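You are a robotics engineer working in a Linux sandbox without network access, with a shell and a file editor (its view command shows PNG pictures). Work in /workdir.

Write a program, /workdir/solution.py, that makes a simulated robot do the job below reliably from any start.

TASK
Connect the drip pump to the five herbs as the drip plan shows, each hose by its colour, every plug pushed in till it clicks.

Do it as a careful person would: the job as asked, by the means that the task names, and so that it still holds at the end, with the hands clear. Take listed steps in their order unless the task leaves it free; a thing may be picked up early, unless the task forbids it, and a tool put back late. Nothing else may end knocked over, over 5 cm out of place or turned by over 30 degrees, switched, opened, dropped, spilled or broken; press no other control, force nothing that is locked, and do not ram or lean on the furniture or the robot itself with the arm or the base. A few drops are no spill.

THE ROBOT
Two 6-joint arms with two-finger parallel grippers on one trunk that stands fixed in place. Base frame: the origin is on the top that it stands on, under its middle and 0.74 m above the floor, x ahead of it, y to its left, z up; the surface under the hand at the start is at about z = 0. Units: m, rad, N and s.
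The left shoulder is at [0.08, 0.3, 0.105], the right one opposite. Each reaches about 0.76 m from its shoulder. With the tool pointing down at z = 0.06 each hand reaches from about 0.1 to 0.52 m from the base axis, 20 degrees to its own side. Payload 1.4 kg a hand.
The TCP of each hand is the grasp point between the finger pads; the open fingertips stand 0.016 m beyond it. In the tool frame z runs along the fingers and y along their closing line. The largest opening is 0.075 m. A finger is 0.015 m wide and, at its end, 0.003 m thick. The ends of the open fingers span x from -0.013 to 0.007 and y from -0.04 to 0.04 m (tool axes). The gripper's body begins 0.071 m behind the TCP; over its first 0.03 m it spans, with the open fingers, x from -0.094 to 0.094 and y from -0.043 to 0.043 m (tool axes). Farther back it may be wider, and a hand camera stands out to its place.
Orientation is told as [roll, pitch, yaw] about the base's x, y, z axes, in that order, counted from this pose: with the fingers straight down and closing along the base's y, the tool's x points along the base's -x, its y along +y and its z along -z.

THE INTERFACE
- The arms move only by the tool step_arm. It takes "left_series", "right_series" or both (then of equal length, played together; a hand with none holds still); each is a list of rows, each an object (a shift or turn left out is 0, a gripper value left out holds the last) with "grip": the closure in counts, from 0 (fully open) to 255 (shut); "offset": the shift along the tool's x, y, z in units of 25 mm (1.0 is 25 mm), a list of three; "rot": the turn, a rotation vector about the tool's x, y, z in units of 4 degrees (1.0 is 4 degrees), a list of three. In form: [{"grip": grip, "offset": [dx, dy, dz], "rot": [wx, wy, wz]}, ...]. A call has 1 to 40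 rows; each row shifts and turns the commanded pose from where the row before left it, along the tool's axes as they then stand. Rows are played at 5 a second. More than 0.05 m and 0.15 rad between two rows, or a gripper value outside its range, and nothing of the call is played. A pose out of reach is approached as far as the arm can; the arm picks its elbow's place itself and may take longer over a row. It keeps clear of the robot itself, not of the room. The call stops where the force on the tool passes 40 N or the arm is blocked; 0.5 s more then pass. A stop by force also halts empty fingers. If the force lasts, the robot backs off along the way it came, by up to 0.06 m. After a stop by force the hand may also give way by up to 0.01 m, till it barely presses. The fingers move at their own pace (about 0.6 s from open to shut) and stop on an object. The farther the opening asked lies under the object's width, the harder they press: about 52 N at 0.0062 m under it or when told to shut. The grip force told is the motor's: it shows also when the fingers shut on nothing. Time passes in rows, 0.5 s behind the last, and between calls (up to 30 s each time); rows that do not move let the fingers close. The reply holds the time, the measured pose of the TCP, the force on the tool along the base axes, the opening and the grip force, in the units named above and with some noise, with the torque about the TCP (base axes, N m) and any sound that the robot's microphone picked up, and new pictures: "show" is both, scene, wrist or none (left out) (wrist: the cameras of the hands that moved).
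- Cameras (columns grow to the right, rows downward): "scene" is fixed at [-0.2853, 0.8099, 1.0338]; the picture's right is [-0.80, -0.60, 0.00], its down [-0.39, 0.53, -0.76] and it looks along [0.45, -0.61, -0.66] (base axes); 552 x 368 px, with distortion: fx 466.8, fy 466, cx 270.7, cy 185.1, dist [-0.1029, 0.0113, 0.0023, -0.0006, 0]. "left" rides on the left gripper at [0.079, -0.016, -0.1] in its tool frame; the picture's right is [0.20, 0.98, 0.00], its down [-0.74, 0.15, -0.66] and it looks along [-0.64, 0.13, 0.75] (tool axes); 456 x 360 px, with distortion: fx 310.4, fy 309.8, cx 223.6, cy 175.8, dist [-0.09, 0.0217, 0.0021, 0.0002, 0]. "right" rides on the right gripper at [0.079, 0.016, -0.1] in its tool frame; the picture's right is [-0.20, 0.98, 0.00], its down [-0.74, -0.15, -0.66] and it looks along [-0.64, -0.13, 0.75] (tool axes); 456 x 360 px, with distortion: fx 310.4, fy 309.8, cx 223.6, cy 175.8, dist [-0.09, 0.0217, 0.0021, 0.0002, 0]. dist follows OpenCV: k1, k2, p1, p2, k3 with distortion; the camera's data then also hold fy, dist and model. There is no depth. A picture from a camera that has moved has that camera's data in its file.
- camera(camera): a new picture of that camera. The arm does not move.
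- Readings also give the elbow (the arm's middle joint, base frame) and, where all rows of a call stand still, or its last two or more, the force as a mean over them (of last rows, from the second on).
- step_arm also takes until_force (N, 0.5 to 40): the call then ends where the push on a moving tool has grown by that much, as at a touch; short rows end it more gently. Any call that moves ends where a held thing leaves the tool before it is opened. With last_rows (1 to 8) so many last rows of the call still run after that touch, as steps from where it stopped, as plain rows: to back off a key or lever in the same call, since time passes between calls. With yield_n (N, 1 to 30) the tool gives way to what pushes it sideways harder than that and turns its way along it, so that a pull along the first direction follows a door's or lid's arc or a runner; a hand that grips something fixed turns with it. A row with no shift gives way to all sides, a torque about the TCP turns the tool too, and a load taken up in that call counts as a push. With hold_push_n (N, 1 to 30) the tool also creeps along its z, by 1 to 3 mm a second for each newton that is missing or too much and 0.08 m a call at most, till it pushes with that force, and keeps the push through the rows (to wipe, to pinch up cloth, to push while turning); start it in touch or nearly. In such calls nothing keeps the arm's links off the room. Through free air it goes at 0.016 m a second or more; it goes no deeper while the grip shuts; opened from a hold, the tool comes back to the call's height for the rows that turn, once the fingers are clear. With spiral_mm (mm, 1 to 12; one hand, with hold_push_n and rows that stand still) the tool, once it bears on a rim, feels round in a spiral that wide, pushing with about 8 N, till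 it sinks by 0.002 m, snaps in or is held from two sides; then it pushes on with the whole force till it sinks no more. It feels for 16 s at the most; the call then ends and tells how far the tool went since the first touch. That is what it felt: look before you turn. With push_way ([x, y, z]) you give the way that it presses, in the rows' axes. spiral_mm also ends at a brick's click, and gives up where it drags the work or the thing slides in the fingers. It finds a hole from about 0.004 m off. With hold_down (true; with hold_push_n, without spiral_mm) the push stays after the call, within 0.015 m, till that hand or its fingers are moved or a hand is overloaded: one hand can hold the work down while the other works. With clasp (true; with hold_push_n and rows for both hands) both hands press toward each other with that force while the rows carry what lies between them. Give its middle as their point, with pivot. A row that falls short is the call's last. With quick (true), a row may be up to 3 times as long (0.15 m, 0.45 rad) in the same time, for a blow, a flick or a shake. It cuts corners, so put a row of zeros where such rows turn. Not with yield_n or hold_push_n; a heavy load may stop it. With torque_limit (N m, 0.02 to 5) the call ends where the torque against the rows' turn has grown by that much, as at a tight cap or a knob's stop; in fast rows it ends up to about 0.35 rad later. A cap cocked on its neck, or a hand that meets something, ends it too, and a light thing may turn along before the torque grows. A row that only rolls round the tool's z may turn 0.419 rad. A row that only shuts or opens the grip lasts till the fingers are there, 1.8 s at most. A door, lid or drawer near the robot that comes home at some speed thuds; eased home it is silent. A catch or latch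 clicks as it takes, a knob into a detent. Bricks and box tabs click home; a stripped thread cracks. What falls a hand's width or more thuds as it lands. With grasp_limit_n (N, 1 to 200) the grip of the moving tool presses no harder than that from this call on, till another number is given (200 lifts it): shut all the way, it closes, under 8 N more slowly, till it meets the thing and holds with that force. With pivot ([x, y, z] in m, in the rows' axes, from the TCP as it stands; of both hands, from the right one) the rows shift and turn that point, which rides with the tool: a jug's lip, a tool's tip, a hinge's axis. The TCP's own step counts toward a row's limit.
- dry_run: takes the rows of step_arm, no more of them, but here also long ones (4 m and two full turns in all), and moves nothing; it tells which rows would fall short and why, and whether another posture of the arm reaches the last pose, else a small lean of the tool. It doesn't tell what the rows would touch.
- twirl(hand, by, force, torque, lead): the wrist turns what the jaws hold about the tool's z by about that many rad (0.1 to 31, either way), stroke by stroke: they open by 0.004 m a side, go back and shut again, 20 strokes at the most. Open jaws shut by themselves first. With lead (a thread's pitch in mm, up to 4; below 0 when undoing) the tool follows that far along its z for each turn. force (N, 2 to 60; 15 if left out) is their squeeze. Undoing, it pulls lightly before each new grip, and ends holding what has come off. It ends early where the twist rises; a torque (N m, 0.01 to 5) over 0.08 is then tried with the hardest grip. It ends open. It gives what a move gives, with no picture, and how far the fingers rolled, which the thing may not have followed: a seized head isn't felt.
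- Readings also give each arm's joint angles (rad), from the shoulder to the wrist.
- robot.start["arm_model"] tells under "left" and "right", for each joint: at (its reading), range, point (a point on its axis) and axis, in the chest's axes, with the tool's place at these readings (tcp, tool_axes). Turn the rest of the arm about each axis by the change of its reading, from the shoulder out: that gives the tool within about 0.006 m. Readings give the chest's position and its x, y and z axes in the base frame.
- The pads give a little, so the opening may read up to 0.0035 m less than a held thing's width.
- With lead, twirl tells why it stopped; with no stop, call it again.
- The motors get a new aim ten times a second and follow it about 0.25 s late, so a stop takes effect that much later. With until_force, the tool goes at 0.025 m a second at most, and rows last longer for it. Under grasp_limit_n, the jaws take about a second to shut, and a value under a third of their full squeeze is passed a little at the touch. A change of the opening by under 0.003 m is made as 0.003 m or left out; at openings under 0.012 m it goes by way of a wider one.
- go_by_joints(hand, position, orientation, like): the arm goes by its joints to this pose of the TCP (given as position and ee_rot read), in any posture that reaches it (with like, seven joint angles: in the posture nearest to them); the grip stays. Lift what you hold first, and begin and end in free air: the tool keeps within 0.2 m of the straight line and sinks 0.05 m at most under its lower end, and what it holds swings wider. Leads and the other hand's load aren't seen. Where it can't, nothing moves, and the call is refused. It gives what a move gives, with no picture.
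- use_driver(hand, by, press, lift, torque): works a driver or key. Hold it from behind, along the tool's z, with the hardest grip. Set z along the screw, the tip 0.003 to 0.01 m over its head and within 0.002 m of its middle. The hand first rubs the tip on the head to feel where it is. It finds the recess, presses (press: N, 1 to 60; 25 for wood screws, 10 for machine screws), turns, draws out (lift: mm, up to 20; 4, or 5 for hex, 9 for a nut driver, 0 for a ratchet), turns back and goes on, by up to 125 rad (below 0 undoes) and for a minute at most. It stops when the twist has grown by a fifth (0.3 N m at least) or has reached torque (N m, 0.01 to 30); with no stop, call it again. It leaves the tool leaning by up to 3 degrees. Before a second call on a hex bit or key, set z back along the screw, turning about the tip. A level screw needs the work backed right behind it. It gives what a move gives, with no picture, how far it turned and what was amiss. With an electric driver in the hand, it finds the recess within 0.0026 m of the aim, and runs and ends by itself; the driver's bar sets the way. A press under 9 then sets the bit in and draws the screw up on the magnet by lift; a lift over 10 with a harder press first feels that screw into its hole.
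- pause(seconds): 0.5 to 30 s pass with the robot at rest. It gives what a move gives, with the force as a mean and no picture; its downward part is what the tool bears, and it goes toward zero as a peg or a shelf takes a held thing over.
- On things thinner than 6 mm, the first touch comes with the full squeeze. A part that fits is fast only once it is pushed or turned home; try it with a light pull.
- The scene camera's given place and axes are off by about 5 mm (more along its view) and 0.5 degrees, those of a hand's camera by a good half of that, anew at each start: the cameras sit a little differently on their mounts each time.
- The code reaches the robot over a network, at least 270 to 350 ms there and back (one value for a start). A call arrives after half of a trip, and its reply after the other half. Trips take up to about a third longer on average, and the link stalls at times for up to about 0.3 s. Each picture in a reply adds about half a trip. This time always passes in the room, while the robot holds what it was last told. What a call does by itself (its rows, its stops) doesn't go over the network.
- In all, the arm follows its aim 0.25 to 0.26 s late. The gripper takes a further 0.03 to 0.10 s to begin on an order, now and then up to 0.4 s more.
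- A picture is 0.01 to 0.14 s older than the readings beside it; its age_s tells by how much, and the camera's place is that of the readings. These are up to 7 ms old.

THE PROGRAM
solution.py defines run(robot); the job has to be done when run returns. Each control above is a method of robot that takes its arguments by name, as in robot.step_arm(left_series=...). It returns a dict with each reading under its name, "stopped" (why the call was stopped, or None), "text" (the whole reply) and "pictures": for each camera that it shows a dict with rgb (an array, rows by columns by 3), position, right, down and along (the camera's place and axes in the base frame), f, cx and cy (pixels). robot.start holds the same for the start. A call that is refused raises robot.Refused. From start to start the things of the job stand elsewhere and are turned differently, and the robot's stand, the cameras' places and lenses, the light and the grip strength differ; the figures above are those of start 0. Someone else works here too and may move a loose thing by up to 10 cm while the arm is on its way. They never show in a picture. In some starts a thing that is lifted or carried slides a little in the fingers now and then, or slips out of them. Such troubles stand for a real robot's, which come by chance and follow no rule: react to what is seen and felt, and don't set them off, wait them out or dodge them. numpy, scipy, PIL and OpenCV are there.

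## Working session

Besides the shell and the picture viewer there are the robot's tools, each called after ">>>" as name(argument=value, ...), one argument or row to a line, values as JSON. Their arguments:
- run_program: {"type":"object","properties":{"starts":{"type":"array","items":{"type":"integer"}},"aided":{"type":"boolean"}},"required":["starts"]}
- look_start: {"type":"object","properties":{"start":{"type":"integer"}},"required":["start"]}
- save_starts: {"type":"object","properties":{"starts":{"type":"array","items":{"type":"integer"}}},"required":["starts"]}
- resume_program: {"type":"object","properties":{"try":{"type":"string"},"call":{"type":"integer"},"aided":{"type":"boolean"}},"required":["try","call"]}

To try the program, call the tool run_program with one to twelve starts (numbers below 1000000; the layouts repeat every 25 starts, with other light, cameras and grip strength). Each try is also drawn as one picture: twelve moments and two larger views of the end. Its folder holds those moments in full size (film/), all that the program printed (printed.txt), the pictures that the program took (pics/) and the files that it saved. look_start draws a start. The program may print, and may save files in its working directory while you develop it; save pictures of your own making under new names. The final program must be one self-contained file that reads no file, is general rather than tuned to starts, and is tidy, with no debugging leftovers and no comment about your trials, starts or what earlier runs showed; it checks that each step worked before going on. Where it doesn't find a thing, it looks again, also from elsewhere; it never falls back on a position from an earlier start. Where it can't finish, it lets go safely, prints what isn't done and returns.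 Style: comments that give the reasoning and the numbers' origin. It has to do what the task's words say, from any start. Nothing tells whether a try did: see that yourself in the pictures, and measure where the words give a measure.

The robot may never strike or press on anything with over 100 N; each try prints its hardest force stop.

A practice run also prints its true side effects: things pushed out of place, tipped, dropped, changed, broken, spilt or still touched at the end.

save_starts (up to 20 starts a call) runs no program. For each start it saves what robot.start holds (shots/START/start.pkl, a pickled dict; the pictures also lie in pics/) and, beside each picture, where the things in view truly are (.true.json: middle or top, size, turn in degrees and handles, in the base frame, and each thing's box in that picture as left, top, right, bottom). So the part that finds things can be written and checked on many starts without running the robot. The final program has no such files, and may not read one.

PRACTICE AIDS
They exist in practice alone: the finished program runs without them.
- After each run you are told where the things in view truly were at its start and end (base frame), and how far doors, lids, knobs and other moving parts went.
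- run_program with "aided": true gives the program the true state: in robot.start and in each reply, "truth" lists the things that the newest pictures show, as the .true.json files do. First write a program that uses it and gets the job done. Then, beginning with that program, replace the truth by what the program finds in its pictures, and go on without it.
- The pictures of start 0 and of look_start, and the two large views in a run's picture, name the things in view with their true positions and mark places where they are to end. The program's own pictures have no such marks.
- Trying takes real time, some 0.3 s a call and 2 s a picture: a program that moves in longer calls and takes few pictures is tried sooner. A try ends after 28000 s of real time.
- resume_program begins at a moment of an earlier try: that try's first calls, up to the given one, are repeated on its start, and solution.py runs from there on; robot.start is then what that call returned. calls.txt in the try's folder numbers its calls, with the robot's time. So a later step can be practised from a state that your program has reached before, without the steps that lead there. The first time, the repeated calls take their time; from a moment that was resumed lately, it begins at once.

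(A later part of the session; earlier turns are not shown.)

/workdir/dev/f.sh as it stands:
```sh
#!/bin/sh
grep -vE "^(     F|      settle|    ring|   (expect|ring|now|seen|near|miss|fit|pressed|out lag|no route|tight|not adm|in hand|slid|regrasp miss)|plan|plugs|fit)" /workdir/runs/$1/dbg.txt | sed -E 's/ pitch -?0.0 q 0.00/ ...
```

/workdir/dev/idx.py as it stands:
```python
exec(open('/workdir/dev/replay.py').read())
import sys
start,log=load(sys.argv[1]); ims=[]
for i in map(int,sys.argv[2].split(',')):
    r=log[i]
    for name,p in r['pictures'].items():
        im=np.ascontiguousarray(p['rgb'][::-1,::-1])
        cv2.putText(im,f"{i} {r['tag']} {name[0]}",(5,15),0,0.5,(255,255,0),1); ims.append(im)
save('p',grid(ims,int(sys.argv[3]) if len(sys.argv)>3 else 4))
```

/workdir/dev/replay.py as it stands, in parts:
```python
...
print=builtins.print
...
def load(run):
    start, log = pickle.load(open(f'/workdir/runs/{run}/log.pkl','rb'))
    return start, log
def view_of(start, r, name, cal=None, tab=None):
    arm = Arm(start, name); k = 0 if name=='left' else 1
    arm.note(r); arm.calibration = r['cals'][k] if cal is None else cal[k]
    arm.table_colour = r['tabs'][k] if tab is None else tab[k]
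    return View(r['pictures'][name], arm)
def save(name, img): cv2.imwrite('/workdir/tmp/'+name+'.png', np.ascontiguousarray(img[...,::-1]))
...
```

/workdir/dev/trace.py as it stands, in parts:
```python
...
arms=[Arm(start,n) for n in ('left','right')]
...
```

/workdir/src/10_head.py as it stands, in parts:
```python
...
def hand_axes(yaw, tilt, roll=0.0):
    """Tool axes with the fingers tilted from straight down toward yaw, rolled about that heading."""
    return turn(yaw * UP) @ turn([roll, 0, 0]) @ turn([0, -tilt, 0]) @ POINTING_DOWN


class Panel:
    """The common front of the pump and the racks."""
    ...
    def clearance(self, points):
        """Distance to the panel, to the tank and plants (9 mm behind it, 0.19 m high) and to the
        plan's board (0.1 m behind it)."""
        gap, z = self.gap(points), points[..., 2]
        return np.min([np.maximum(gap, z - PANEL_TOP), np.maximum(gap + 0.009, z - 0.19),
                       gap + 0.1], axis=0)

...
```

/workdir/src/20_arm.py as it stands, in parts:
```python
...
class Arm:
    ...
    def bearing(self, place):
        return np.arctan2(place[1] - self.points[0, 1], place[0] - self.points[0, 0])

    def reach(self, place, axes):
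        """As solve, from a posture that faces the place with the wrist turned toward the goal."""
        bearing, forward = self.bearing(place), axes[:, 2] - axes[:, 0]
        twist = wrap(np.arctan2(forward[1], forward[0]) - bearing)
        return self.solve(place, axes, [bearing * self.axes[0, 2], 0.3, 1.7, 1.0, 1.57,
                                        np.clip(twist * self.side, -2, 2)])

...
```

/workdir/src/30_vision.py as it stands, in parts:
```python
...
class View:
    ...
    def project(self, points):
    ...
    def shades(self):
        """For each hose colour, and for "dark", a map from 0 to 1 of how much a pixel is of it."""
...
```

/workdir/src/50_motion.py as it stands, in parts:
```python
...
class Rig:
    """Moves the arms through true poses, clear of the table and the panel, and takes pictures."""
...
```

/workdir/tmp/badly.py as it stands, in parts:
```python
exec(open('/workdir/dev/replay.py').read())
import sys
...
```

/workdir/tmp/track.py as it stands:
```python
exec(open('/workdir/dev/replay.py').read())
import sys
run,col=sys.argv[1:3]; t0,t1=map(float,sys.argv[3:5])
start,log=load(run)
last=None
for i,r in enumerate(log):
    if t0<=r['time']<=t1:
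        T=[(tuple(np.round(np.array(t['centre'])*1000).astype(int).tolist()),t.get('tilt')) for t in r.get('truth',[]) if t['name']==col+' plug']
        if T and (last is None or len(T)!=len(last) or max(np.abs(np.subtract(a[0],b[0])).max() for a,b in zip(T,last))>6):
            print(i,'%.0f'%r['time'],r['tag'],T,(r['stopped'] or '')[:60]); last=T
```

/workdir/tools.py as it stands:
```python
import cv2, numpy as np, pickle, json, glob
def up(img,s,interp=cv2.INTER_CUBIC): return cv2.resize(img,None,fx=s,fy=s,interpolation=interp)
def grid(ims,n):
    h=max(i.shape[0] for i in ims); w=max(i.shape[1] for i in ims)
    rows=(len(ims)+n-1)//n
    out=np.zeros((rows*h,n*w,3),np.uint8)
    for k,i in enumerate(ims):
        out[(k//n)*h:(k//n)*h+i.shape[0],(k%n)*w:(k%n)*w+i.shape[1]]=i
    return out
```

View /workdir/tmp/p.png

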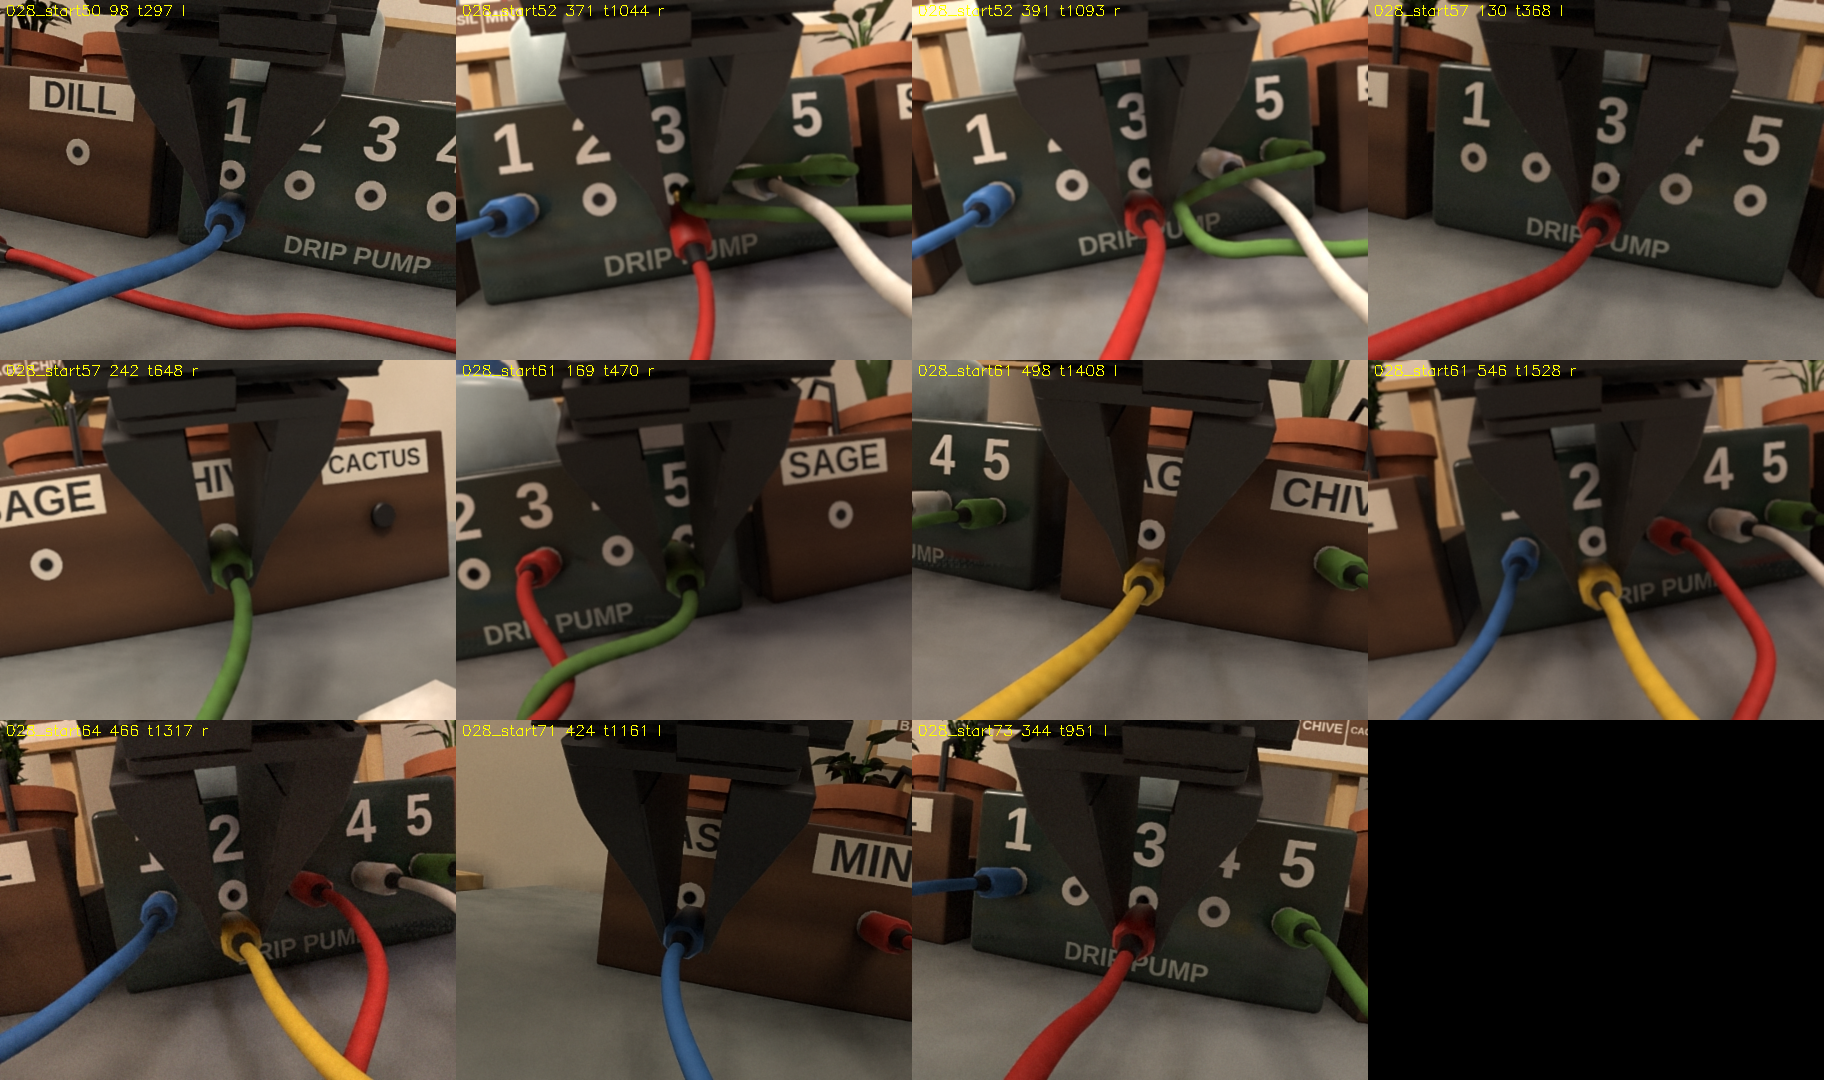

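```bash
cd /workdir && for s in 50 57 64 69 73; do echo == $s; dev/f.sh 028_start$s | grep -v "^ check" | grep -E -B2 -A1 "^(Trying|The )|not found|hand over" | grep -v "^--" | cut -c1-115 | head -32; done
```

```text
== 50
 found blue [222. 16. 8.] yaw -86 match 0.91 0.65 0.65 moved 65
 take left tilt 41.0 roll 0 onward None t 274
Trying again: the blue plug sits badly in the fingers.
 found blue [328. 70. 8.] yaw -46 match 0.91 0.46 0.56 moved 18
socket 6 red t 392
 found red [354. 183. 8.] yaw 94 match 0.89 0.58 0.52 moved 6
 take left tilt 22.0 roll -12 rev hand over red [285. 390. 8.] yaw 105 t 399
 found red [286. 393. 8.] yaw 103 match 0.89 0.44 0.54 moved 3
 spiral None tip [ 9.3 -0.3 0.4] [ 6.1 -0.9 1. ]
socket 4 green t 629
 not found; hose ends at [277. 87. 3.] 112
 tug left green [268. 29. 3.] yaw -103 tilt 15.0 roll 0
socket 7 white t 832
 found white [213. 120. 8.] yaw 93 match 0.87 0.45 0.51 moved 14
 take left tilt 22.0 roll 0 rev hand over white [210. 330. 8.] yaw 105 t 846
 found white [215. 333. 8.] yaw 104 match 0.87 0.53 0.54 moved 6
 take left tilt 41.0 roll 0 onward None t 973
 gap 0.0
Trying again: the fingers did not close on the white plug alone.
 found white [ 208. -157. 8.] yaw -82 match 0.85 0.57 0.59 moved 32
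socket 8 yellow t 1079
 found yellow [ 121. -187. 8.] yaw -101 match 0.91 0.56 0.38 moved 3
 take left tilt 41.0 roll -22 hand over yellow [ 180. -315. 8.] yaw -90 t 1087
 gap 0.0
Trying again: the fingers did not close on the yellow plug alone.
 found yellow [ 106. -210. 8.] yaw -103 match 0.91 0.58 0.45 moved 27
 found yellow [ 179. -142. 8.] yaw -95 match 0.92 0.65 0.75 moved 28
 located yellow [ 179. -140. 10.] yaw -96 pitch 0.3 q 0.00 [0.88 0.92 0.86] ERR [-0. -5. 2.] pitch 0.3
 take right tilt 22.0 roll 0 rev hand over yellow [ 255. -300. 8.] yaw -90 t 1189
 found yellow [ 257. -302. 8.] yaw -94 match 0.92 0.68 0.44 moved 2
== 57
socket 6 red t 198
 found red [262. 132. 8.] yaw 87 match 0.91 0.41 0.61 moved 37
 take left tilt 22.0 roll 0 rev hand over red [255. 360. 8.] yaw 105 t 211
 found red [252. 361. 8.] yaw 103 match 0.90 0.44 0.53 moved 3
 found red [316. -74. 8.] yaw -65 match 0.90 0.43 0.46 moved 68
 take left tilt 41.0 roll 0 onward None t 348
Trying again: the red plug sits badly in the fingers.
 found red [320. -29. 8.] yaw -53 match 0.90 0.46 0.56 moved 38
 take right tilt 22.0 roll 0 onward green [ 330. -240. 8.] yaw -45 t 578
 gap 0.0187
Trying again: the fingers did not close on the green plug alone.
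 found green [ 302. -240. 8.] yaw -81 match 0.86 0.63 0.51 moved 4
 located green [ 301. -241. 10.] yaw -83 pitch 3.4 q 0.00 [0.85 0.84 0.85] ERR [1. 0. 2.] pitch 3.4
 take right tilt 22.0 roll 0 onward green [ 255. -255. 8.] yaw -45 t 612
Trying again: the green plug sits badly in the fingers.
 found green [ 331. -289. 8.] yaw -42 match 0.87 0.44 0.65 moved 24
socket 7 white t 823
 found white [219. 153. 8.] yaw 99 match 0.88 0.39 0.35 moved 13
 take left tilt 22.0 roll 0 rev hand over white [180. 390. 8.] yaw 135 t 838
 found white [182. 394. 8.] yaw 125 match 0.88 0.64 0.24 moved 5
 take left tilt 41.0 roll 0 onward None t 940
 gap 0.0
Trying again: the fingers did not close on the white plug alone.
 found white [ 294. -165. 8.] yaw -65 match 0.85 0.33 0.68 moved 32
socket 8 yellow t 1054
 found yellow [ 148. -150. 8.] yaw -95 match 0.94 0.73 0.38 moved 8
 take right tilt 7.3 roll -12 rev hand over yellow [ 300. -315. 8.] yaw -75 t 1064
 found yellow [ 302. -316. 8.] yaw -75 match 0.92 0.68 0.34 moved 2
 spiral None tip [13.3 -0.9 -0.5] [ 3. -1.6 0.2]
 spiral sank tip [13.8 -1.8 -0.3] [ 7.8 2.7 -3.4]
The push ended early: the right arm stopped in row 5 (right hand): the force on the tool passed its limit at 40 N (
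All five hoses are connected as the plan shows.
== 64
open 2 red t 116
 not found; hose ends at [404. -75. 3.] 76
 tug right red [372. -29. 3.] yaw 109 tilt 15.0 roll -12
socket 5 blue t 561
 found blue [222. 82. 8.] yaw 85 match 0.89 0.67 0.63 moved 54
 take left tilt 22.0 roll 0 rev hand over blue [240. 375. 8.] yaw 105 t 569
 found blue [237. 380. 8.] yaw 103 match 0.91 0.50 0.55 moved 5
 found white [148. 659. 8.] yaw 144 match 0.62 0.03 0.63 moved 842
 take left tilt 41.0 roll 0 onward None t 873
Trying again: the white plug is not where it was seen.
 found white [159. 658. 8.] yaw 138 match 0.52 0.05 0.51 moved 10
 located white [160. 660. 9.] yaw 102 pitch -55.3 q 0.00 [0.56 0.18 0.15] ERR [-246. 482. -44.] pitch -56.3
 take left tilt 22.0 roll 0 onward white [180. 480. 8.] yaw 105 t 902
Trying again: the white plug is not where it was seen.
 found white [ 88. -97. 8.] yaw -104 match 0.86 0.47 0.40 moved 758
 take right tilt 22.0 roll -30 onward yellow [ 210. -345. 8.] yaw -75 t 1091
 gap 0.0
Trying again: the fingers did not close on the yellow plug alone.
 found yellow [ 147. -316. 8.] yaw -81 match 0.90 0.53 0.51 moved 10
 take right tilt 22.0 roll -22 onward yellow [ 210. -345. 8.] yaw -75 t 1128
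Trying again: the right arm stopped in row 1 (right hand): the force on the tool passed its limit at 53 N (the read
The hand could not be lifted: the right arm fell short of its goal.
 found yellow [ 142. -318. 8.] yaw -82 match 0.90 0.55 0.63 moved 5
 found yellow [125. 132. 8.] yaw 105 match 0.89 0.68 0.46 moved 82
 take right tilt 41.0 roll 0 onward None t 1295
Trying again: the yellow plug sits badly in the fingers.
 found yellow [283. 132. 8.] yaw 63 match 0.93 0.60 0.56 moved 107
== 69
open 1 yellow t 114
 not found; hose ends at [385. 144. 3.] 27
 tug left yellow [365. -17. 3.] yaw -92 tilt 15.0 roll 0
 gap 0.0056 to yellow [210. -90. 8.] yaw -90
 not found; hose ends at [331. 161. 3.] 48
 tug right yellow [165. 115. 3.] yaw 110 tilt 15.0 roll 0
 gap 0.0053 to yellow [180. 90. 8.] yaw 105
 not found; hose ends at [327. 161. 3.] 28
 tug left yellow [257. 65. 3.] yaw -107 tilt 15.0 roll 0
 gap 0.005 to yellow [180. 30. 8.] yaw -90
socket 9 green t 340
 not found; hose ends at [ 188. -131. 3.] 44
 tug left green [207. -39. 3.] yaw -110 tilt 15.0 roll 0
 gap 0.005 to green [ 180. -105. 8.] yaw -105
 found green [ 179. -155. 8.] yaw -72 match 0.91 0.76 0.88 moved 19
 take right tilt 22.0 roll 0 rev hand over green [ 300. -435. 8.] yaw -120 t 489
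 found green [ 298. -446. 8.] yaw -106 match 0.89 0.67 0.46 moved 11
 spiral sank tip [ 9.7 0.7 -2. ] [ 7. 2.2 -1.9]
socket 1 yellow t 1060
 not found; hose ends at [155. 221. 3.] 63
 tug right yellow [172. 168. 3.] yaw 101 tilt 15.0 roll 0
== 73
socket 5 blue t 166
 found blue [401. -0. 8.] yaw 70 match 0.89 0.53 0.52 moved 1
 take left tilt 7.3 roll -22 rev hand over blue [270. 390. 8.] yaw 90 t 182
 found blue [265. 394. 8.] yaw 93 match 0.89 0.44 0.56 moved 7
 spiral sank tip [10.9 -0.4 -3.2] [ 4. -0.3 -1.3]
socket 6 red t 528
 not found; hose ends at [276. 162. 3.] 103
 tug left red [296. 217. 3.] yaw -113 tilt 15.0 roll 0
 gap 0.007 to red [180. 285. 8.] yaw -105
 found red [202. 142. 8.] yaw 136 match 0.75 0.70 0.00 moved 92
 take left tilt 22.0 roll 0 rev hand over red [225. 375. 8.] yaw 105 t 633
 found red [145. 391. 8.] yaw -82 match 0.84 0.72 0.00 moved 82
 take left tilt 7.3 roll -12 rev hand over red [270. 360. 8.] yaw 105 t 666
Trying again: the red plug is not where it was seen.
 not found; hose ends at [379. 385. 3.] 46
 tug left red [289. 357. 3.] yaw -7 tilt 15.0 roll 0
 found red [ 59. 510. 8.] yaw 100 match 0.93 0.42 0.57 moved 582
 take left tilt 22.0 roll 0 onward red [180. 480. 8.] yaw 105 t 903
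Trying again: the red plug sits badly in the fingers.
 found red [358. 9. 8.] yaw 5 match 0.97 0.45 0.79 moved 16
socket 7 white t 1040
 found white [195. 104. 8.] yaw 101 match 0.88 0.75 0.39 moved 39
 take left tilt 22.0 roll 0 rev hand over white [270. 315. 8.] yaw 90 t 1048
 found white [267. 319. 8.] yaw 91 match 0.90 0.45 0.47 moved 5
socket 8 yellow t 1203
 found yellow [ 158. -113. 8.] yaw -94 match 0.93 0.65 0.48 moved 5
 take right tilt 22.0 roll 0 rev hand over yellow [ 300. -315. 8.] yaw -90 t 1217
 found yellow [ 299. -316. 8.] yaw -90 match 0.92 0.64 0.54 moved 2
```

```bash
cd /workdir && cat > tmp/finds.py <<'E'
exec(open('/workdir/dev/replay.py').read())
import sys
ims=[]
for spec in sys.argv[2:]:
    run,col,t0,n=spec.split(':')
    start,log=load(run); k=0
    for i,r in enumerate(log):
        if r['time']>=float(t0) and r['pictures'] and k<int(n):
            k+=1
            for name,p in r['pictures'].items():
                v=view_of(start,r,name)
                im=p['rgb'].copy()
                for t in r.get('truth',[]):
                    if t['name']==col+' plug':
                        cv2.circle(im,tuple(v.project(np.array(t['centre']))[0].astype(int).tolist()),28,(255,0,255),1)
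                im=np.ascontiguousarray(im[::-1,::-1])
                cv2.putText(im,f"{run} {i} t{r['time']:.0f} {r['tag']} {name[0]}",(5,15),0,0.5,(255,255,0),1); ims.append(im)
save('p',grid(ims,int(sys.argv[1])))
E
python tmp/finds.py 4 028_start69:yellow:115:2 028_start61:white:930:2 028_start61:yellow:1154:2 028_start50:green:630:2 028_start73:red:529:2 028_start52:yellow:1170:2
```

```text
(no output)
```

View /workdir/tmp/p.png

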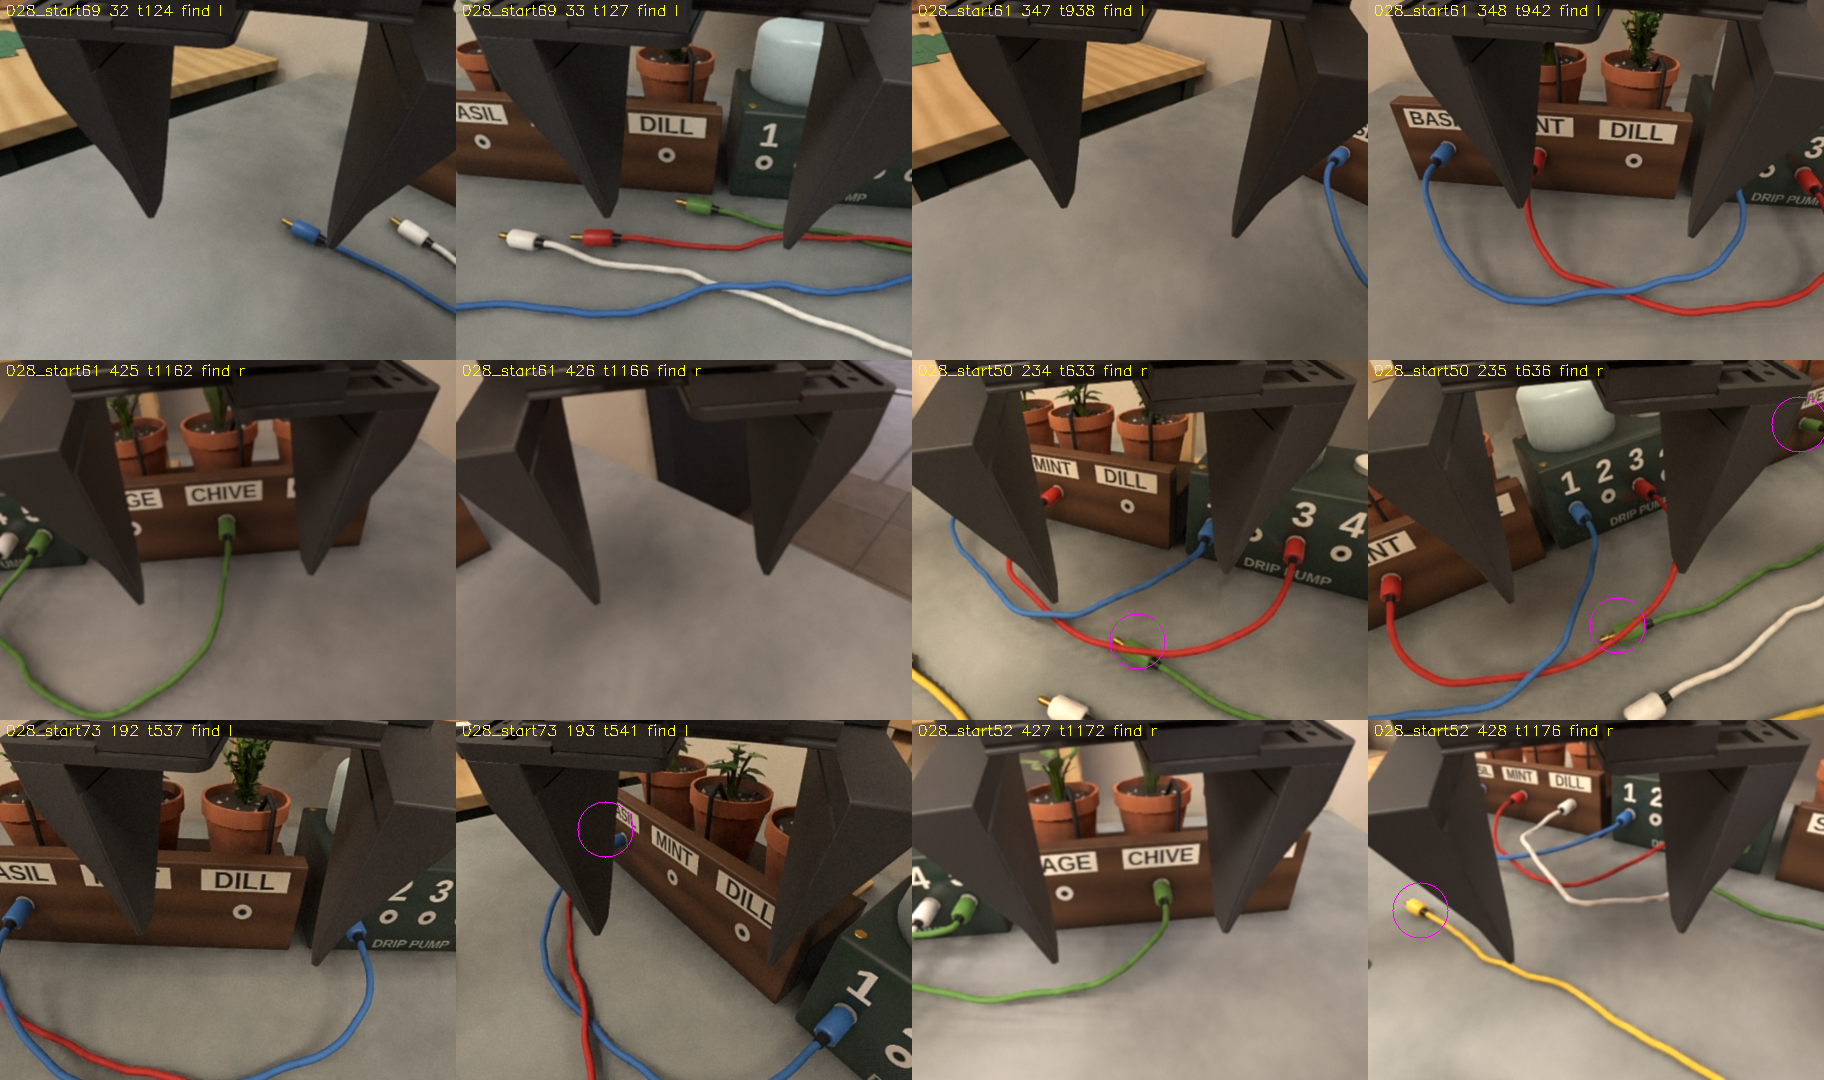

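```bash
cd /workdir && cat > tmp/cover.py <<'E'
exec(open('/workdir/dev/replay.py').read())
start,log=load('028_start69')
class R: pass
R.start=start
rig=Rig(R); r=log[40]
for k,a in enumerate(rig.arms): a.calibration=r['cals'][k]
rig.panel=Panel(*r['panel'])
print(rig.arms[0].limits.T, rig.arms[0].points[:3])
spot=hand_axes(0,np.radians(10)).T@[0.07,0,-0.15]; print(spot)
for tilts in ([10],[-15],[35]):
  print(tilts)
  for x in (0.05,0.1,0.14,0.18,0.22,0.3,0.42):
    row=''
    for y in np.arange(0,0.66,0.05):
        place=np.array([x,y,0]); n=[0,0]
        for k,arm in enumerate(rig.arms):
            b=arm.bearing(place)
            for tilt in tilts:
              for yaw in (0.6*b,0.6*b+0.9*arm.side,0.6*b-0.9*arm.side):
                axes=hand_axes(yaw,np.radians(tilt)); q,miss=arm.reach(place-axes@spot,axes)
                n[k]+= miss<0.02 and rig.clearance(arm,q,0.075)[0]>0.02
        row+=' %d%d'%tuple(n)
    print(x,row,sep='\t')
E
python tmp/cover.py; awk '/take right seat .*roll -22 onward yellow/,/found yellow/' runs/028_start64/dbg.txt | cut -c1-150; cat dev/trace.py | head -20
```

```text
[[-2.58309 -1.53589  0.03491 -1.53589  0.03491 -2.05949]
 [ 3.01942  2.05949  3.05433  1.53589  3.10669  2.05949]] [[0.0598 0.2999 0.0642]
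 [0.0798 0.2998 0.1051]
 [0.0983 0.2997 0.3685]]
[-0.04288932  0.          0.15987654]
[10]
0.05	 00 10 20 12 01 00 00 00 00 10 30 30 30 30
0.1	 11 21 22 13 01 00 00 00 00 10 30 30 30 30
0.14	 22 31 33 13 01 00 00 00 00 10 30 30 30 30
0.18	 33 33 33 33 10 02 00 00 10 30 30 30 30 30
0.22	 33 33 33 33 30 21 10 20 30 30 30 30 30 30
0.3	 33 33 33 30 30 30 30 30 30 30 30 30 30 30
0.42	 11 10 10 10 10 10 10 10 10 10 10 10 20 00
[-15]
0.05	 00 00 11 11 00 00 00 00 00 10 20 20 20 10
0.1	 11 21 21 11 00 00 00 00 00 10 20 20 10 10
0.14	 11 21 31 11 00 00 00 00 00 10 30 20 10 10
0.18	 11 11 31 20 10 00 00 00 10 20 30 10 10 10
0.22	 11 11 21 20 20 20 20 20 20 20 20 10 10 10
0.3	 11 10 10 20 20 20 20 20 20 20 10 10 10 00
0.42	 00 00 00 00 00 00 00 00 00 00 00 00 00 00
[35]
0.05	 11 11 00 01 00 02 02 00 00 00 00 10 30 30
0.1	 00 11 01 02 01 02 01 00 00 00 00 20 30 30
0.14	 11 11 01 01 01 01 01 00 00 00 00 30 30 30
0.18	 22 21 02 02 01 01 01 01 01 00 10 30 30 30
0.22	 22 21 12 12 01 01 21 11 10 20 20 30 30 30
0.3	 33 33 23 21 22 22 22 22 20 20 20 30 30 30
0.42	 22 22 21 21 31 31 31 30 30 20 20 20 20 10
  take right seat [ 0.2  0.  17.2] tilt 22.0 skew 0.0 roll -22 onward yellow [ 210. -345.    8.] yaw -75 pitch 0.0 q 0.00 t 1128
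   tight route [-0.005, -0.005, -0.005, -0.005]
   seen ['yellow [ 156. -318.    8.] yaw -81 pitch 0.0 q 0.00']
   fit  yellow [ 156. -318.    9.] yaw -80 pitch 0.1 q 0.67 ERR [ 9. -0.  1.] pitch 0.1
   near yellow [ 155. -317.   10.] yaw -80 pitch -0.4 q 0.59
      settle [ 5.7  1.4 -8.2] [ 0.4 -2.3 -0.9] [ 8.  5. 32.]
   miss [ 5.7  1.4 -8.2]
Trying again: the right arm stopped in row 1 (right hand): the force on the tool passed its limit at 53 N (the readings are from after the stop); the 
The hand could not be lifted: the right arm fell short of its goal.
  found yellow [ 142. -318.    8.] yaw -82 pitch 0.0 q 0.00 match 0.90 0.55 0.63 moved 5
exec(open('/workdir/dev/replay.py').read())
import sys
run=sys.argv[1]; t0=float(sys.argv[2]); t1=float(sys.argv[3])
start,log=load(run)
arms=[Arm(start,n) for n in ('left','right')]
prev=None
for i,r in enumerate(log):
    if t0<=r['time']<=t1:
        s=f"{i} t{r['time']:.0f} {r['tag']:7s}"
        for k,a in enumerate(arms):
            a.note(r); a.calibration=r['cals'][k]
            if prev is None or np.abs(np.subtract(prev[a.name+'_joint angles'],r[a.name+'_joint angles'])).max()>0.003 or abs(prev[a.name+'_finger_gap']-a.opening)>0.002:
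                aim=r['aims'][k]; p,ax=a.pose
                s+=f" {a.name[0]} {np.round(p*1000).astype(int)} q{np.round(a.q,2)} lag {np.linalg.norm(aim[0]-a.read[0])*1000:.0f}mm {np.degrees(np.linalg.norm(turn_vector(aim[1]@a.read[1].T))):.0f}d g{a.opening*1000:.0f} F{np.round(r[a.name+'_ft_force']).astype(int)}"
        extra=[l for l in r['text'].splitlines() if not l.startswith(('left_','right_','time','chest','picture'))]
        print(s, (' | '.join(extra))[:int(sys.argv[4]) if len(sys.argv)>4 else 150])
    prev=r
```

```bash
cd /workdir && python dev/trace.py 028_start64 1090 1160 60 | cut -c1-220
```

```text
379 t1091 find    l [197 537 188] q[-1.05 -0.18  1.74  1.12  1.54 -0.04] lag 5mm 1d g75 F[ 0 -2 -3] left joints allow a turn about the tool's z of: [2.094, -2.0
380 t1102 hover   l [197 537 188] q[-1.05 -0.17  1.74  1.11  1.54 -0.04] lag 4mm 1d g75 F[-2 -3 -3] r [ 166 -307   77] q[ 0.17 -0.17  2.29  1.49  2.    1.52] lag 3mm 1d g23 F[ 0 -1  1] right joints allow a turn about the
381 t1104 near    r [ 170 -306   43] q[ 0.19 -0.08  2.37  1.34  2.02  1.54] lag 4mm 1d g23 F[ 0 -1  3] right joints allow a turn about the tool's z of: [0.349, -1.
382 t1104 near    right joints allow a turn about the tool's z of: [0.349, -1.
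383 t1107 down    r [ 164 -307   32] q[ 0.2  -0.04  2.39  1.31  2.01  1.54] lag 11mm 3d g23 F[ 8  3 21] right joints allow a turn about the tool's z of: [0.349, -1.
384 t1108 shut    r [ 157 -308   32] q[ 0.2  -0.03  2.4   1.32  2.01  1.54] lag 16mm 4d g0 F[-1  0  7] right joints allow a turn about the tool's z of: [0.349, -1.
385 t1109 shut    right joints allow a turn about the tool's z of: [0.349, -1.
386 t1110 shut    r [ 149 -311   38] q[ 0.2  -0.03  2.41  1.36  2.02  1.53] lag 27mm 7d g23 F[0 0 9] right joints allow a turn about the tool's z of: [0.349, -1.
387 t1112 away    r [ 142 -312   66] q[ 0.19 -0.16  2.37  1.48  2.01  1.5 ] lag 6mm 1d g23 F[ 1  2 -2] right joints allow a turn about the tool's z of: [0.175, -1.
388 t1116 find    r [ 199 -536  189] q[-1.03 -0.18  1.74  1.13  1.59 -0.  ] lag 5mm 1d g23 F[ 0  3 -2] right joints allow a turn about the tool's z of: [2.094, -2.
389 t1122 find    l [ 131 -190  149] q[1.42 0.95 0.32 1.48 1.68 0.63] lag 6mm 2d g75 F[-1  4  0] r [ 199 -537  189] q[-1.03 -0.18  1.74  1.12  1.59 -0.01] lag 3mm 1d g23 F[-1  3 -2] left joints allow a turn about the too
390 t1128 find    l [199 538 188] q[-1.05 -0.17  1.74  1.11  1.54 -0.04] lag 3mm 1d g75 F[-1 -1 -2] left joints allow a turn about the tool's z of: [2.094, -2.0
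391 t1138 hover   r [ 152 -308   78] q[ 0.15 -0.35  2.36  1.48  1.98  1.57] lag 2mm 1d g23 F[ 0 -3  1] right joints allow a turn about the tool's z of: [0.349, -1.
392 t1140 near    r [ 160 -311   43] q[ 0.14 -0.26  2.45  1.31  2.    1.56] lag 2mm 1d g23 F[0 1 2] right joints allow a turn about the tool's z of: [0.349, -1.
393 t1140 near    right joints allow a turn about the tool's z of: [0.349, -1.
394 t1144 down    r [ 154 -311   33] q[ 0.15 -0.23  2.49  1.27  2.    1.55] lag 11mm 2d g23 F[10  7 35] right joints allow a turn about the tool's z of: [0.349, -1.
395 t1145 shut    r [ 158 -311   35] q[ 0.15 -0.24  2.48  1.27  2.01  1.53] lag 11mm 2d g4 F[ 6  2 17] right joints allow a turn about the tool's z of: [0.349, -1.
396 t1146 shut    stops so far: 1, the hardest at 53 N
397 t1147 shut    r [ 151 -313   39] q[ 0.15 -0.24  2.48  1.3   2.01  1.53] lag 8mm 2d g23 F[0 1 7] right joints allow a turn about the tool's z of: [0.349, -1.
398 t1148 away    r [ 148 -313   61] q[ 0.16 -0.32  2.43  1.41  2.01  1.53] lag 16mm 2d g23 F[ 0 -1 -2] right hand out of reach, approached as far as the arm can: r
399 t1149 away    r [ 146 -313   62] q[ 0.16 -0.32  2.43  1.42  2.01  1.53] lag 2mm 1d g23 F[-1 -1  1] stops so far: 1, the hardest at 53 N
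400 t1153 find    r [ 198 -538  190] q[-1.03 -0.18  1.74  1.13  1.59 -0.  ] lag 3mm 1d g23 F[ 0  3 -3] right joints allow a turn about the tool's z of: [2.094, -2.
401 t1159 find    l [ 120 -188  152] q[1.44 0.89 0.41 1.44 1.68 0.63] lag 13mm 2d g75 F[-1  5 -2] r [ 199 -539  190] q[-1.04 -0.17  1.74  1.12  1.58 -0.01] lag 2mm 1d g23 F[ 1  1 -1] left joints allow a turn about the to
```

```bash
cd /workdir && python dev/idx.py 028_start64 380,382,389,391,393,401 3; python tmp/track.py 028_start64 yellow 1090 1200
```

```text
379 1091 find [((135, 146, 8), 90), ((167, -320, 8), 90)] 
384 1108 shut [((132, 146, 9), 90), ((155, -322, 8), 90)] 
411 1188 put [((135, 202, 9), 94), ((189, -261, 9), 83)] 
```

View /workdir/tmp/p.png

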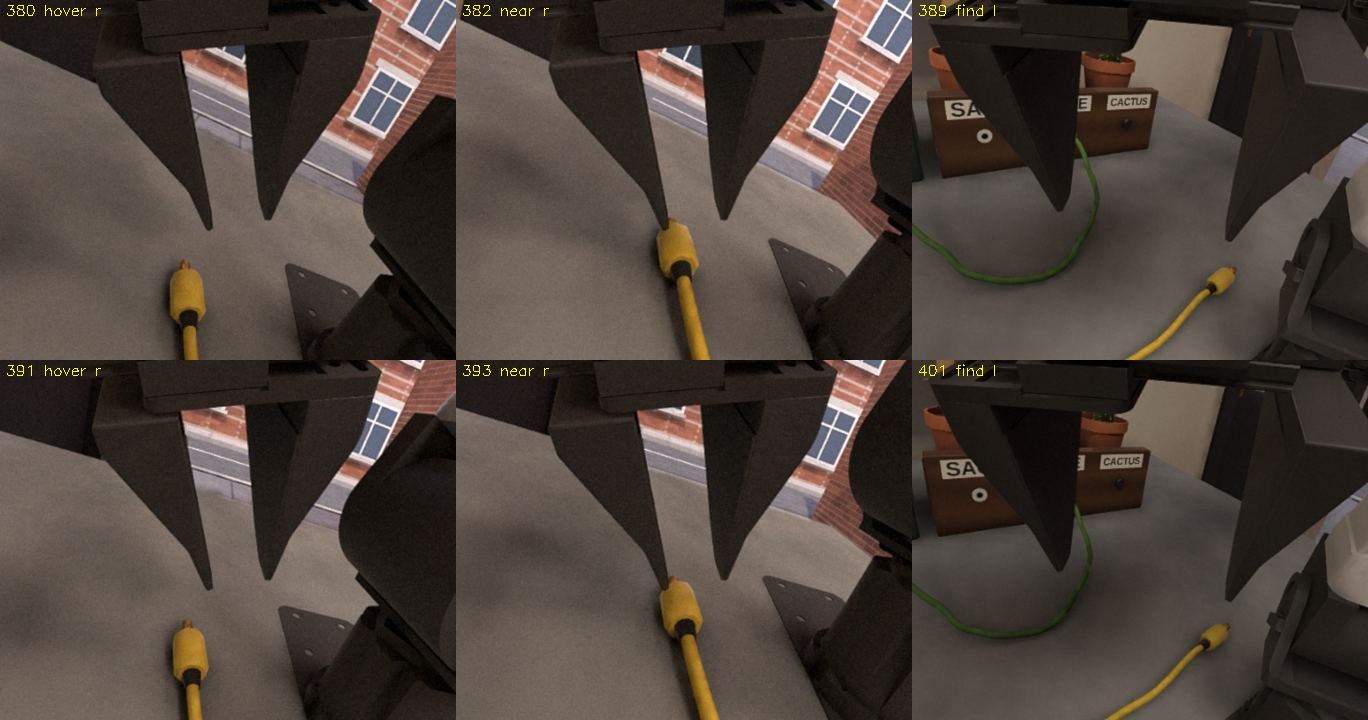

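```bash
cd /workdir && cat dev/badshut.py | head -30; grep -h -B7 "^   gap 0.0$\|^   gap 0.018" runs/028_start{50,57,61}/dbg.txt | grep -E "seen|fit|near|miss|gap" | cut -c1-130; python dev/badshut.py 028
```

```text
exec(open('/workdir/dev/replay.py').read())
import sys
ims=[]
for run in sorted(glob.glob('/workdir/runs/'+sys.argv[1]+'_*')):
    run=os.path.basename(run); start,log=load(run)
    for i,r in enumerate(log):
        if r["tag"]=="shut" and log[i-1]["tag"]=="down":
            n=[n for n in ('left','right') if log[i-1][n+'_finger_gap']-r[n+'_finger_gap']>0.001] or [n for n in ('left','right') if r[n+'_finger_gap']<0.03]
            n=n[0]; g=r[n+'_finger_gap']
            if not 0.0125<g<0.0175:
                j=max(j for j in range(i) if n in log[j]["pictures"])
                if log[j]["tabs"][n=="right"] is None or g>0.018: continue
                v=view_of(start,log[j],n)
                im,o=crop_at(v,v.tool[0]-0.012*UP,75,70,2)
                print(run,i,'t%.0f'%r['time'],n,g,log[j]['tag'],i-j)
                ims.append(label(im,f"{run[9:]} t{r['time']:.0f} g{g*1000:.1f} {log[j]['tag']}"))
save('p',grid(ims,4))
   seen ['white [ 227. -129.    8.] yaw -60 pitch 0.0 q 0.00']
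   fit  white [ 226. -128.    9.] yaw -60 pitch 0.4 q 0.74 ERR [ 1. -7.  1.] pitch 0.4
   near white [ 219. -134.    9.] yaw -56 pitch -0.1 q 0.33
   miss [ -4.7   9.5 -12.7]
   gap 0.0
   seen ['yellow [ 123. -187.    8.] yaw -100 pitch 0.0 q 0.00']
   fit  yellow [ 124. -187.    9.] yaw -99 pitch 0.8 q 0.67 ERR [-1. -8.  1.] pitch 0.8
   near yellow [ 130. -189.    8.] yaw -97 pitch -0.2 q 0.36
   miss [-1.7  3.  -5. ]
   gap 0.0
   seen ['green [ 298. -241.    8.] yaw -83 pitch 0.0 q 0.00']
   fit  green [ 299. -242.    8.] yaw -83 pitch -0.3 q 0.49 ERR [ 3. -1.  0.] pitch -0.3
   near green [ 298. -244.    9.] yaw -83 pitch 0.7 q 0.53
   miss [ 1.1 -0.   0.1]
   gap 0.0187
   seen ['white [ 273. -140.    8.] yaw -58 pitch 0.0 q 0.00']
   fit  white [ 274. -141.    9.] yaw -58 pitch -0.5 q 0.53 ERR [ 4. -1.  1.] pitch -0.5
   near white [ 275. -142.   11.] yaw -59 pitch -0.3 q 0.31
   miss [-2.6  2.4 -5.5]
   gap 0.0
   seen ['green [306. 116.   8.] yaw 63 pitch 0.0 q 0.00']
   fit  green [306. 116.   8.] yaw 62 pitch 0.6 q 0.38 ERR [ 4. -3. -0.] pitch 0.6
   near green [308. 120.  12.] yaw 62 pitch -0.6 q 0.33
   miss [-5.5 -3.2 -5.8]
   gap 0.0
028_start50 357 t986 left 0.0 near 2
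028_start50 403 t1115 left 0.0 near 2
028_start57 352 t954 left 0.0 near 2
028_start61 144 t400 right 0.0 near 2
028_start64 384 t1108 right 0.0 near 2
028_start64 395 t1145 right 0.0041 near 2
```

View /workdir/tmp/p.png

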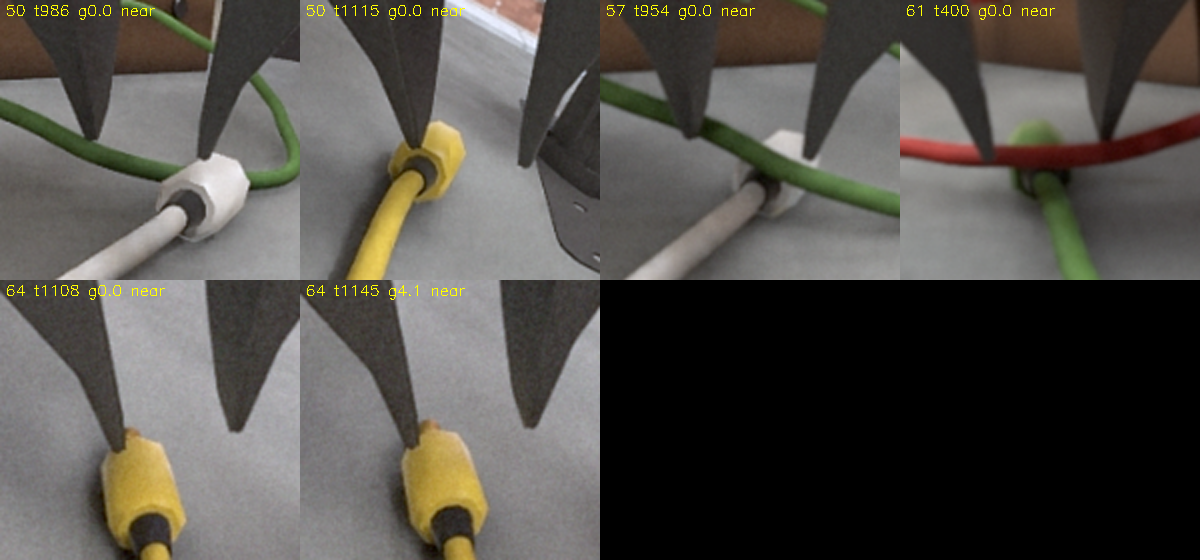

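```bash
cd /workdir && python - <<'E'
exec(open('/workdir/dev/replay.py').read())
start,log=load('028_start69')
i=next(i for i,r in enumerate(log) if r['tag']=='hover')
r=log[i]; name=list(r['pictures'])[0]; v=view_of(start,r,name)
ims=[v.rgb[::-1,::-1]]+[np.dstack([(v.shades[c]*255).astype(np.uint8)]*3)[::-1,::-1] for c in ('yellow','green')]
save('p',grid(ims,3))
px=(cv2.GaussianBlur(v.rgb.astype(np.float32),(0,0),0.6)+4)/v.arm.table_colour
m=v.shades['green']>0.8
print(np.percentile(np.log(px[m][:,0]/px[m][:,1]),[10,50,90]),np.percentile(np.log(px[m][:,2]/px[m][:,1]),[10,50,90]),v.arm.table_colour)
for d in sorted(glob.glob('/workdir/runs/028_*')):
    run=d.split('/')[-1]; start,log=load(run)
    print(run,[(int(r['time']),r['tag'],l[7:]) for r in log for l in r['text'].splitlines() if l.startswith('heard') and (l!='heard: snap' or r['tag'] not in('push','spiral'))], len({r['time'] for r in log if 'snap' in ''.join(l for l in r['text'].splitlines() if l.startswith('heard'))}))
E
```

```text
[-0.34463532 -0.32457582 -0.25763188] [-0.67359219 -0.61959904 -0.50357096] [125. 123. 116.]
028_start50 [] 10
028_start52 [(594, 'put', 'thud')] 10
028_start54 [] 10
028_start56 [] 10
028_start57 [] 10
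028_start58 [] 0
028_start61 [(632, 'put', 'thud')] 10
028_start64 [] 10
028_start65 [] 10
028_start69 [] 10
028_start71 [] 9
028_start73 [] 10
```

View /workdir/tmp/p.png

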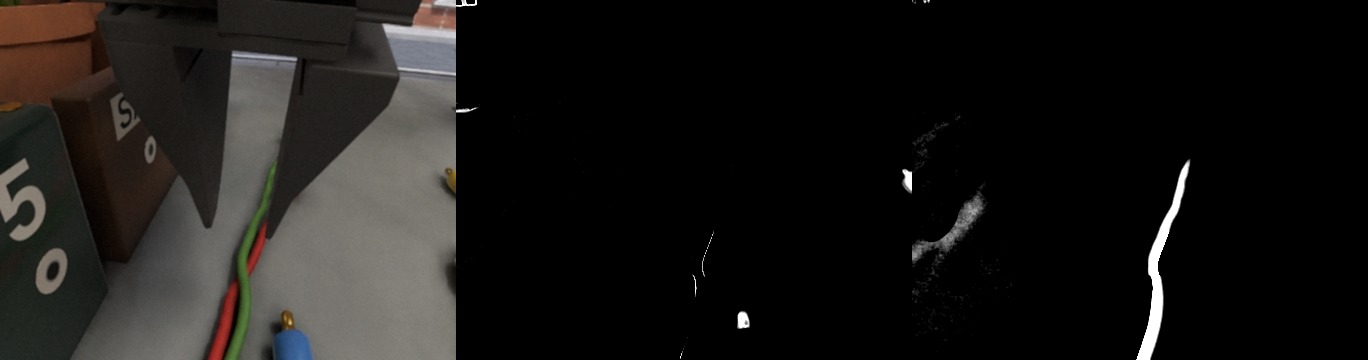

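```bash
cd /workdir && python dev/trace.py 028_start58 125 215 1 | cut -c1-200 | grep " r \["; python tmp/finds.py 3 028_start52:yellow:1235:3 028_start73:red:615:3
```

```text
32 t127 find    r [ 342 -156  150] q[0.44 0.23 1.47 1.33 1.58 0.19] lag 1mm 1d g75 F[-5 -3 -3] r
33 t132 find    r [348  -6 151] q[0.76 0.63 0.9  1.49 1.6  0.31] lag 2mm 1d g75 F[-4 -4 -3] r
34 t137 find    r [ 341 -158  150] q[0.44 0.24 1.47 1.35 1.59 0.21] lag 2mm 1d g75 F[4 2 2] r
35 t143 find    r [ 198 -539  189] q[-1.   -0.12  1.71  1.23  1.56  0.02] lag 3mm 1d g75 F[-1  2 -2] r
36 t147 find    l [341 156 149] q[0.49 0.1  1.61 1.2  1.65 0.19] lag 2mm 1d g75 F[-4  2 -2] r [ 198 -539  188] q[-1.   -0.12  1.71  1.23  1.55  0.02] lag 2mm 1d g75 F[-2  2 -4] l
38 t162 hover   l [199 537 190] q[-1.09 -0.2   1.77  1.15  1.58 -0.12] lag 3mm 1d g75 F[-1 -2 -2] r [401 111  74] q[ 0.91  1.11  0.36  1.39  1.58 -0.62] lag 2mm 1d g23 F[-3 -4  0] r
39 t163 hover   r [399 108  70] q[ 0.91  1.1   0.41  1.37  1.58 -0.62] lag 5mm 1d g23 F[5 6 1] 
40 t165 hose    r [400 116  38] q[ 0.92  1.07  0.59  1.21  1.58 -0.62] lag 5mm 1d g23 F[6 8 2] r
41 t167 hose    r [397 115  39] q[ 0.92  1.04  0.65  1.19  1.58 -0.61] lag 4mm 1d g23 F[ 1  0 -2] r
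43 t169 hose    r [398 112  24] q[ 0.92  1.04  0.72  1.13  1.58 -0.61] lag 5mm 1d g23 F[-7 -9  0] r
44 t170 hose    r [398 113  24] q[ 0.92  1.03  0.72  1.12  1.59 -0.61] lag 3mm 1d g4 F[4 8 5] r
45 t172 hose    r [401 115  24] q[ 0.92  1.04  0.7   1.12  1.59 -0.61] lag 2mm 0d g5 F[-7 -8  1] r
46 t175 put     r [256 176  46] q[ 1.16  1.13  0.42  1.42  1.45 -0.4 ] lag 3mm 1d g5 F[-2 -6  0] r
47 t176 put     r [255 172  29] q[ 1.16  1.07  0.61  1.31  1.45 -0.4 ] lag 7mm 1d g5 F[ 2  5 12] r
48 t178 put     r [254 173  27] q[ 1.16  1.07  0.62  1.29  1.45 -0.4 ] lag 5mm 1d g23 F[3 6 9] r
49 t179 away    r [244 173  61] q[ 1.18  1.08  0.46  1.43  1.45 -0.39] lag 3mm 1d g23 F[-1 -2 -1] r
50 t180 find    r [245 173  63] q[ 1.17  1.09  0.44  1.44  1.45 -0.39] lag 2mm 0d g23 F[-2 -8 -1] 
51 t211 find    r [245 174  63] q[ 1.17  1.09  0.42  1.45  1.45 -0.39] lag 2mm 0d g23 F[-2 -6 -1] r
52 t212 away    r [237 184  47] q[ 1.2   1.17  0.35  1.46  1.45 -0.38] lag 3mm 1d g23 F[-2 -5  0] r
```

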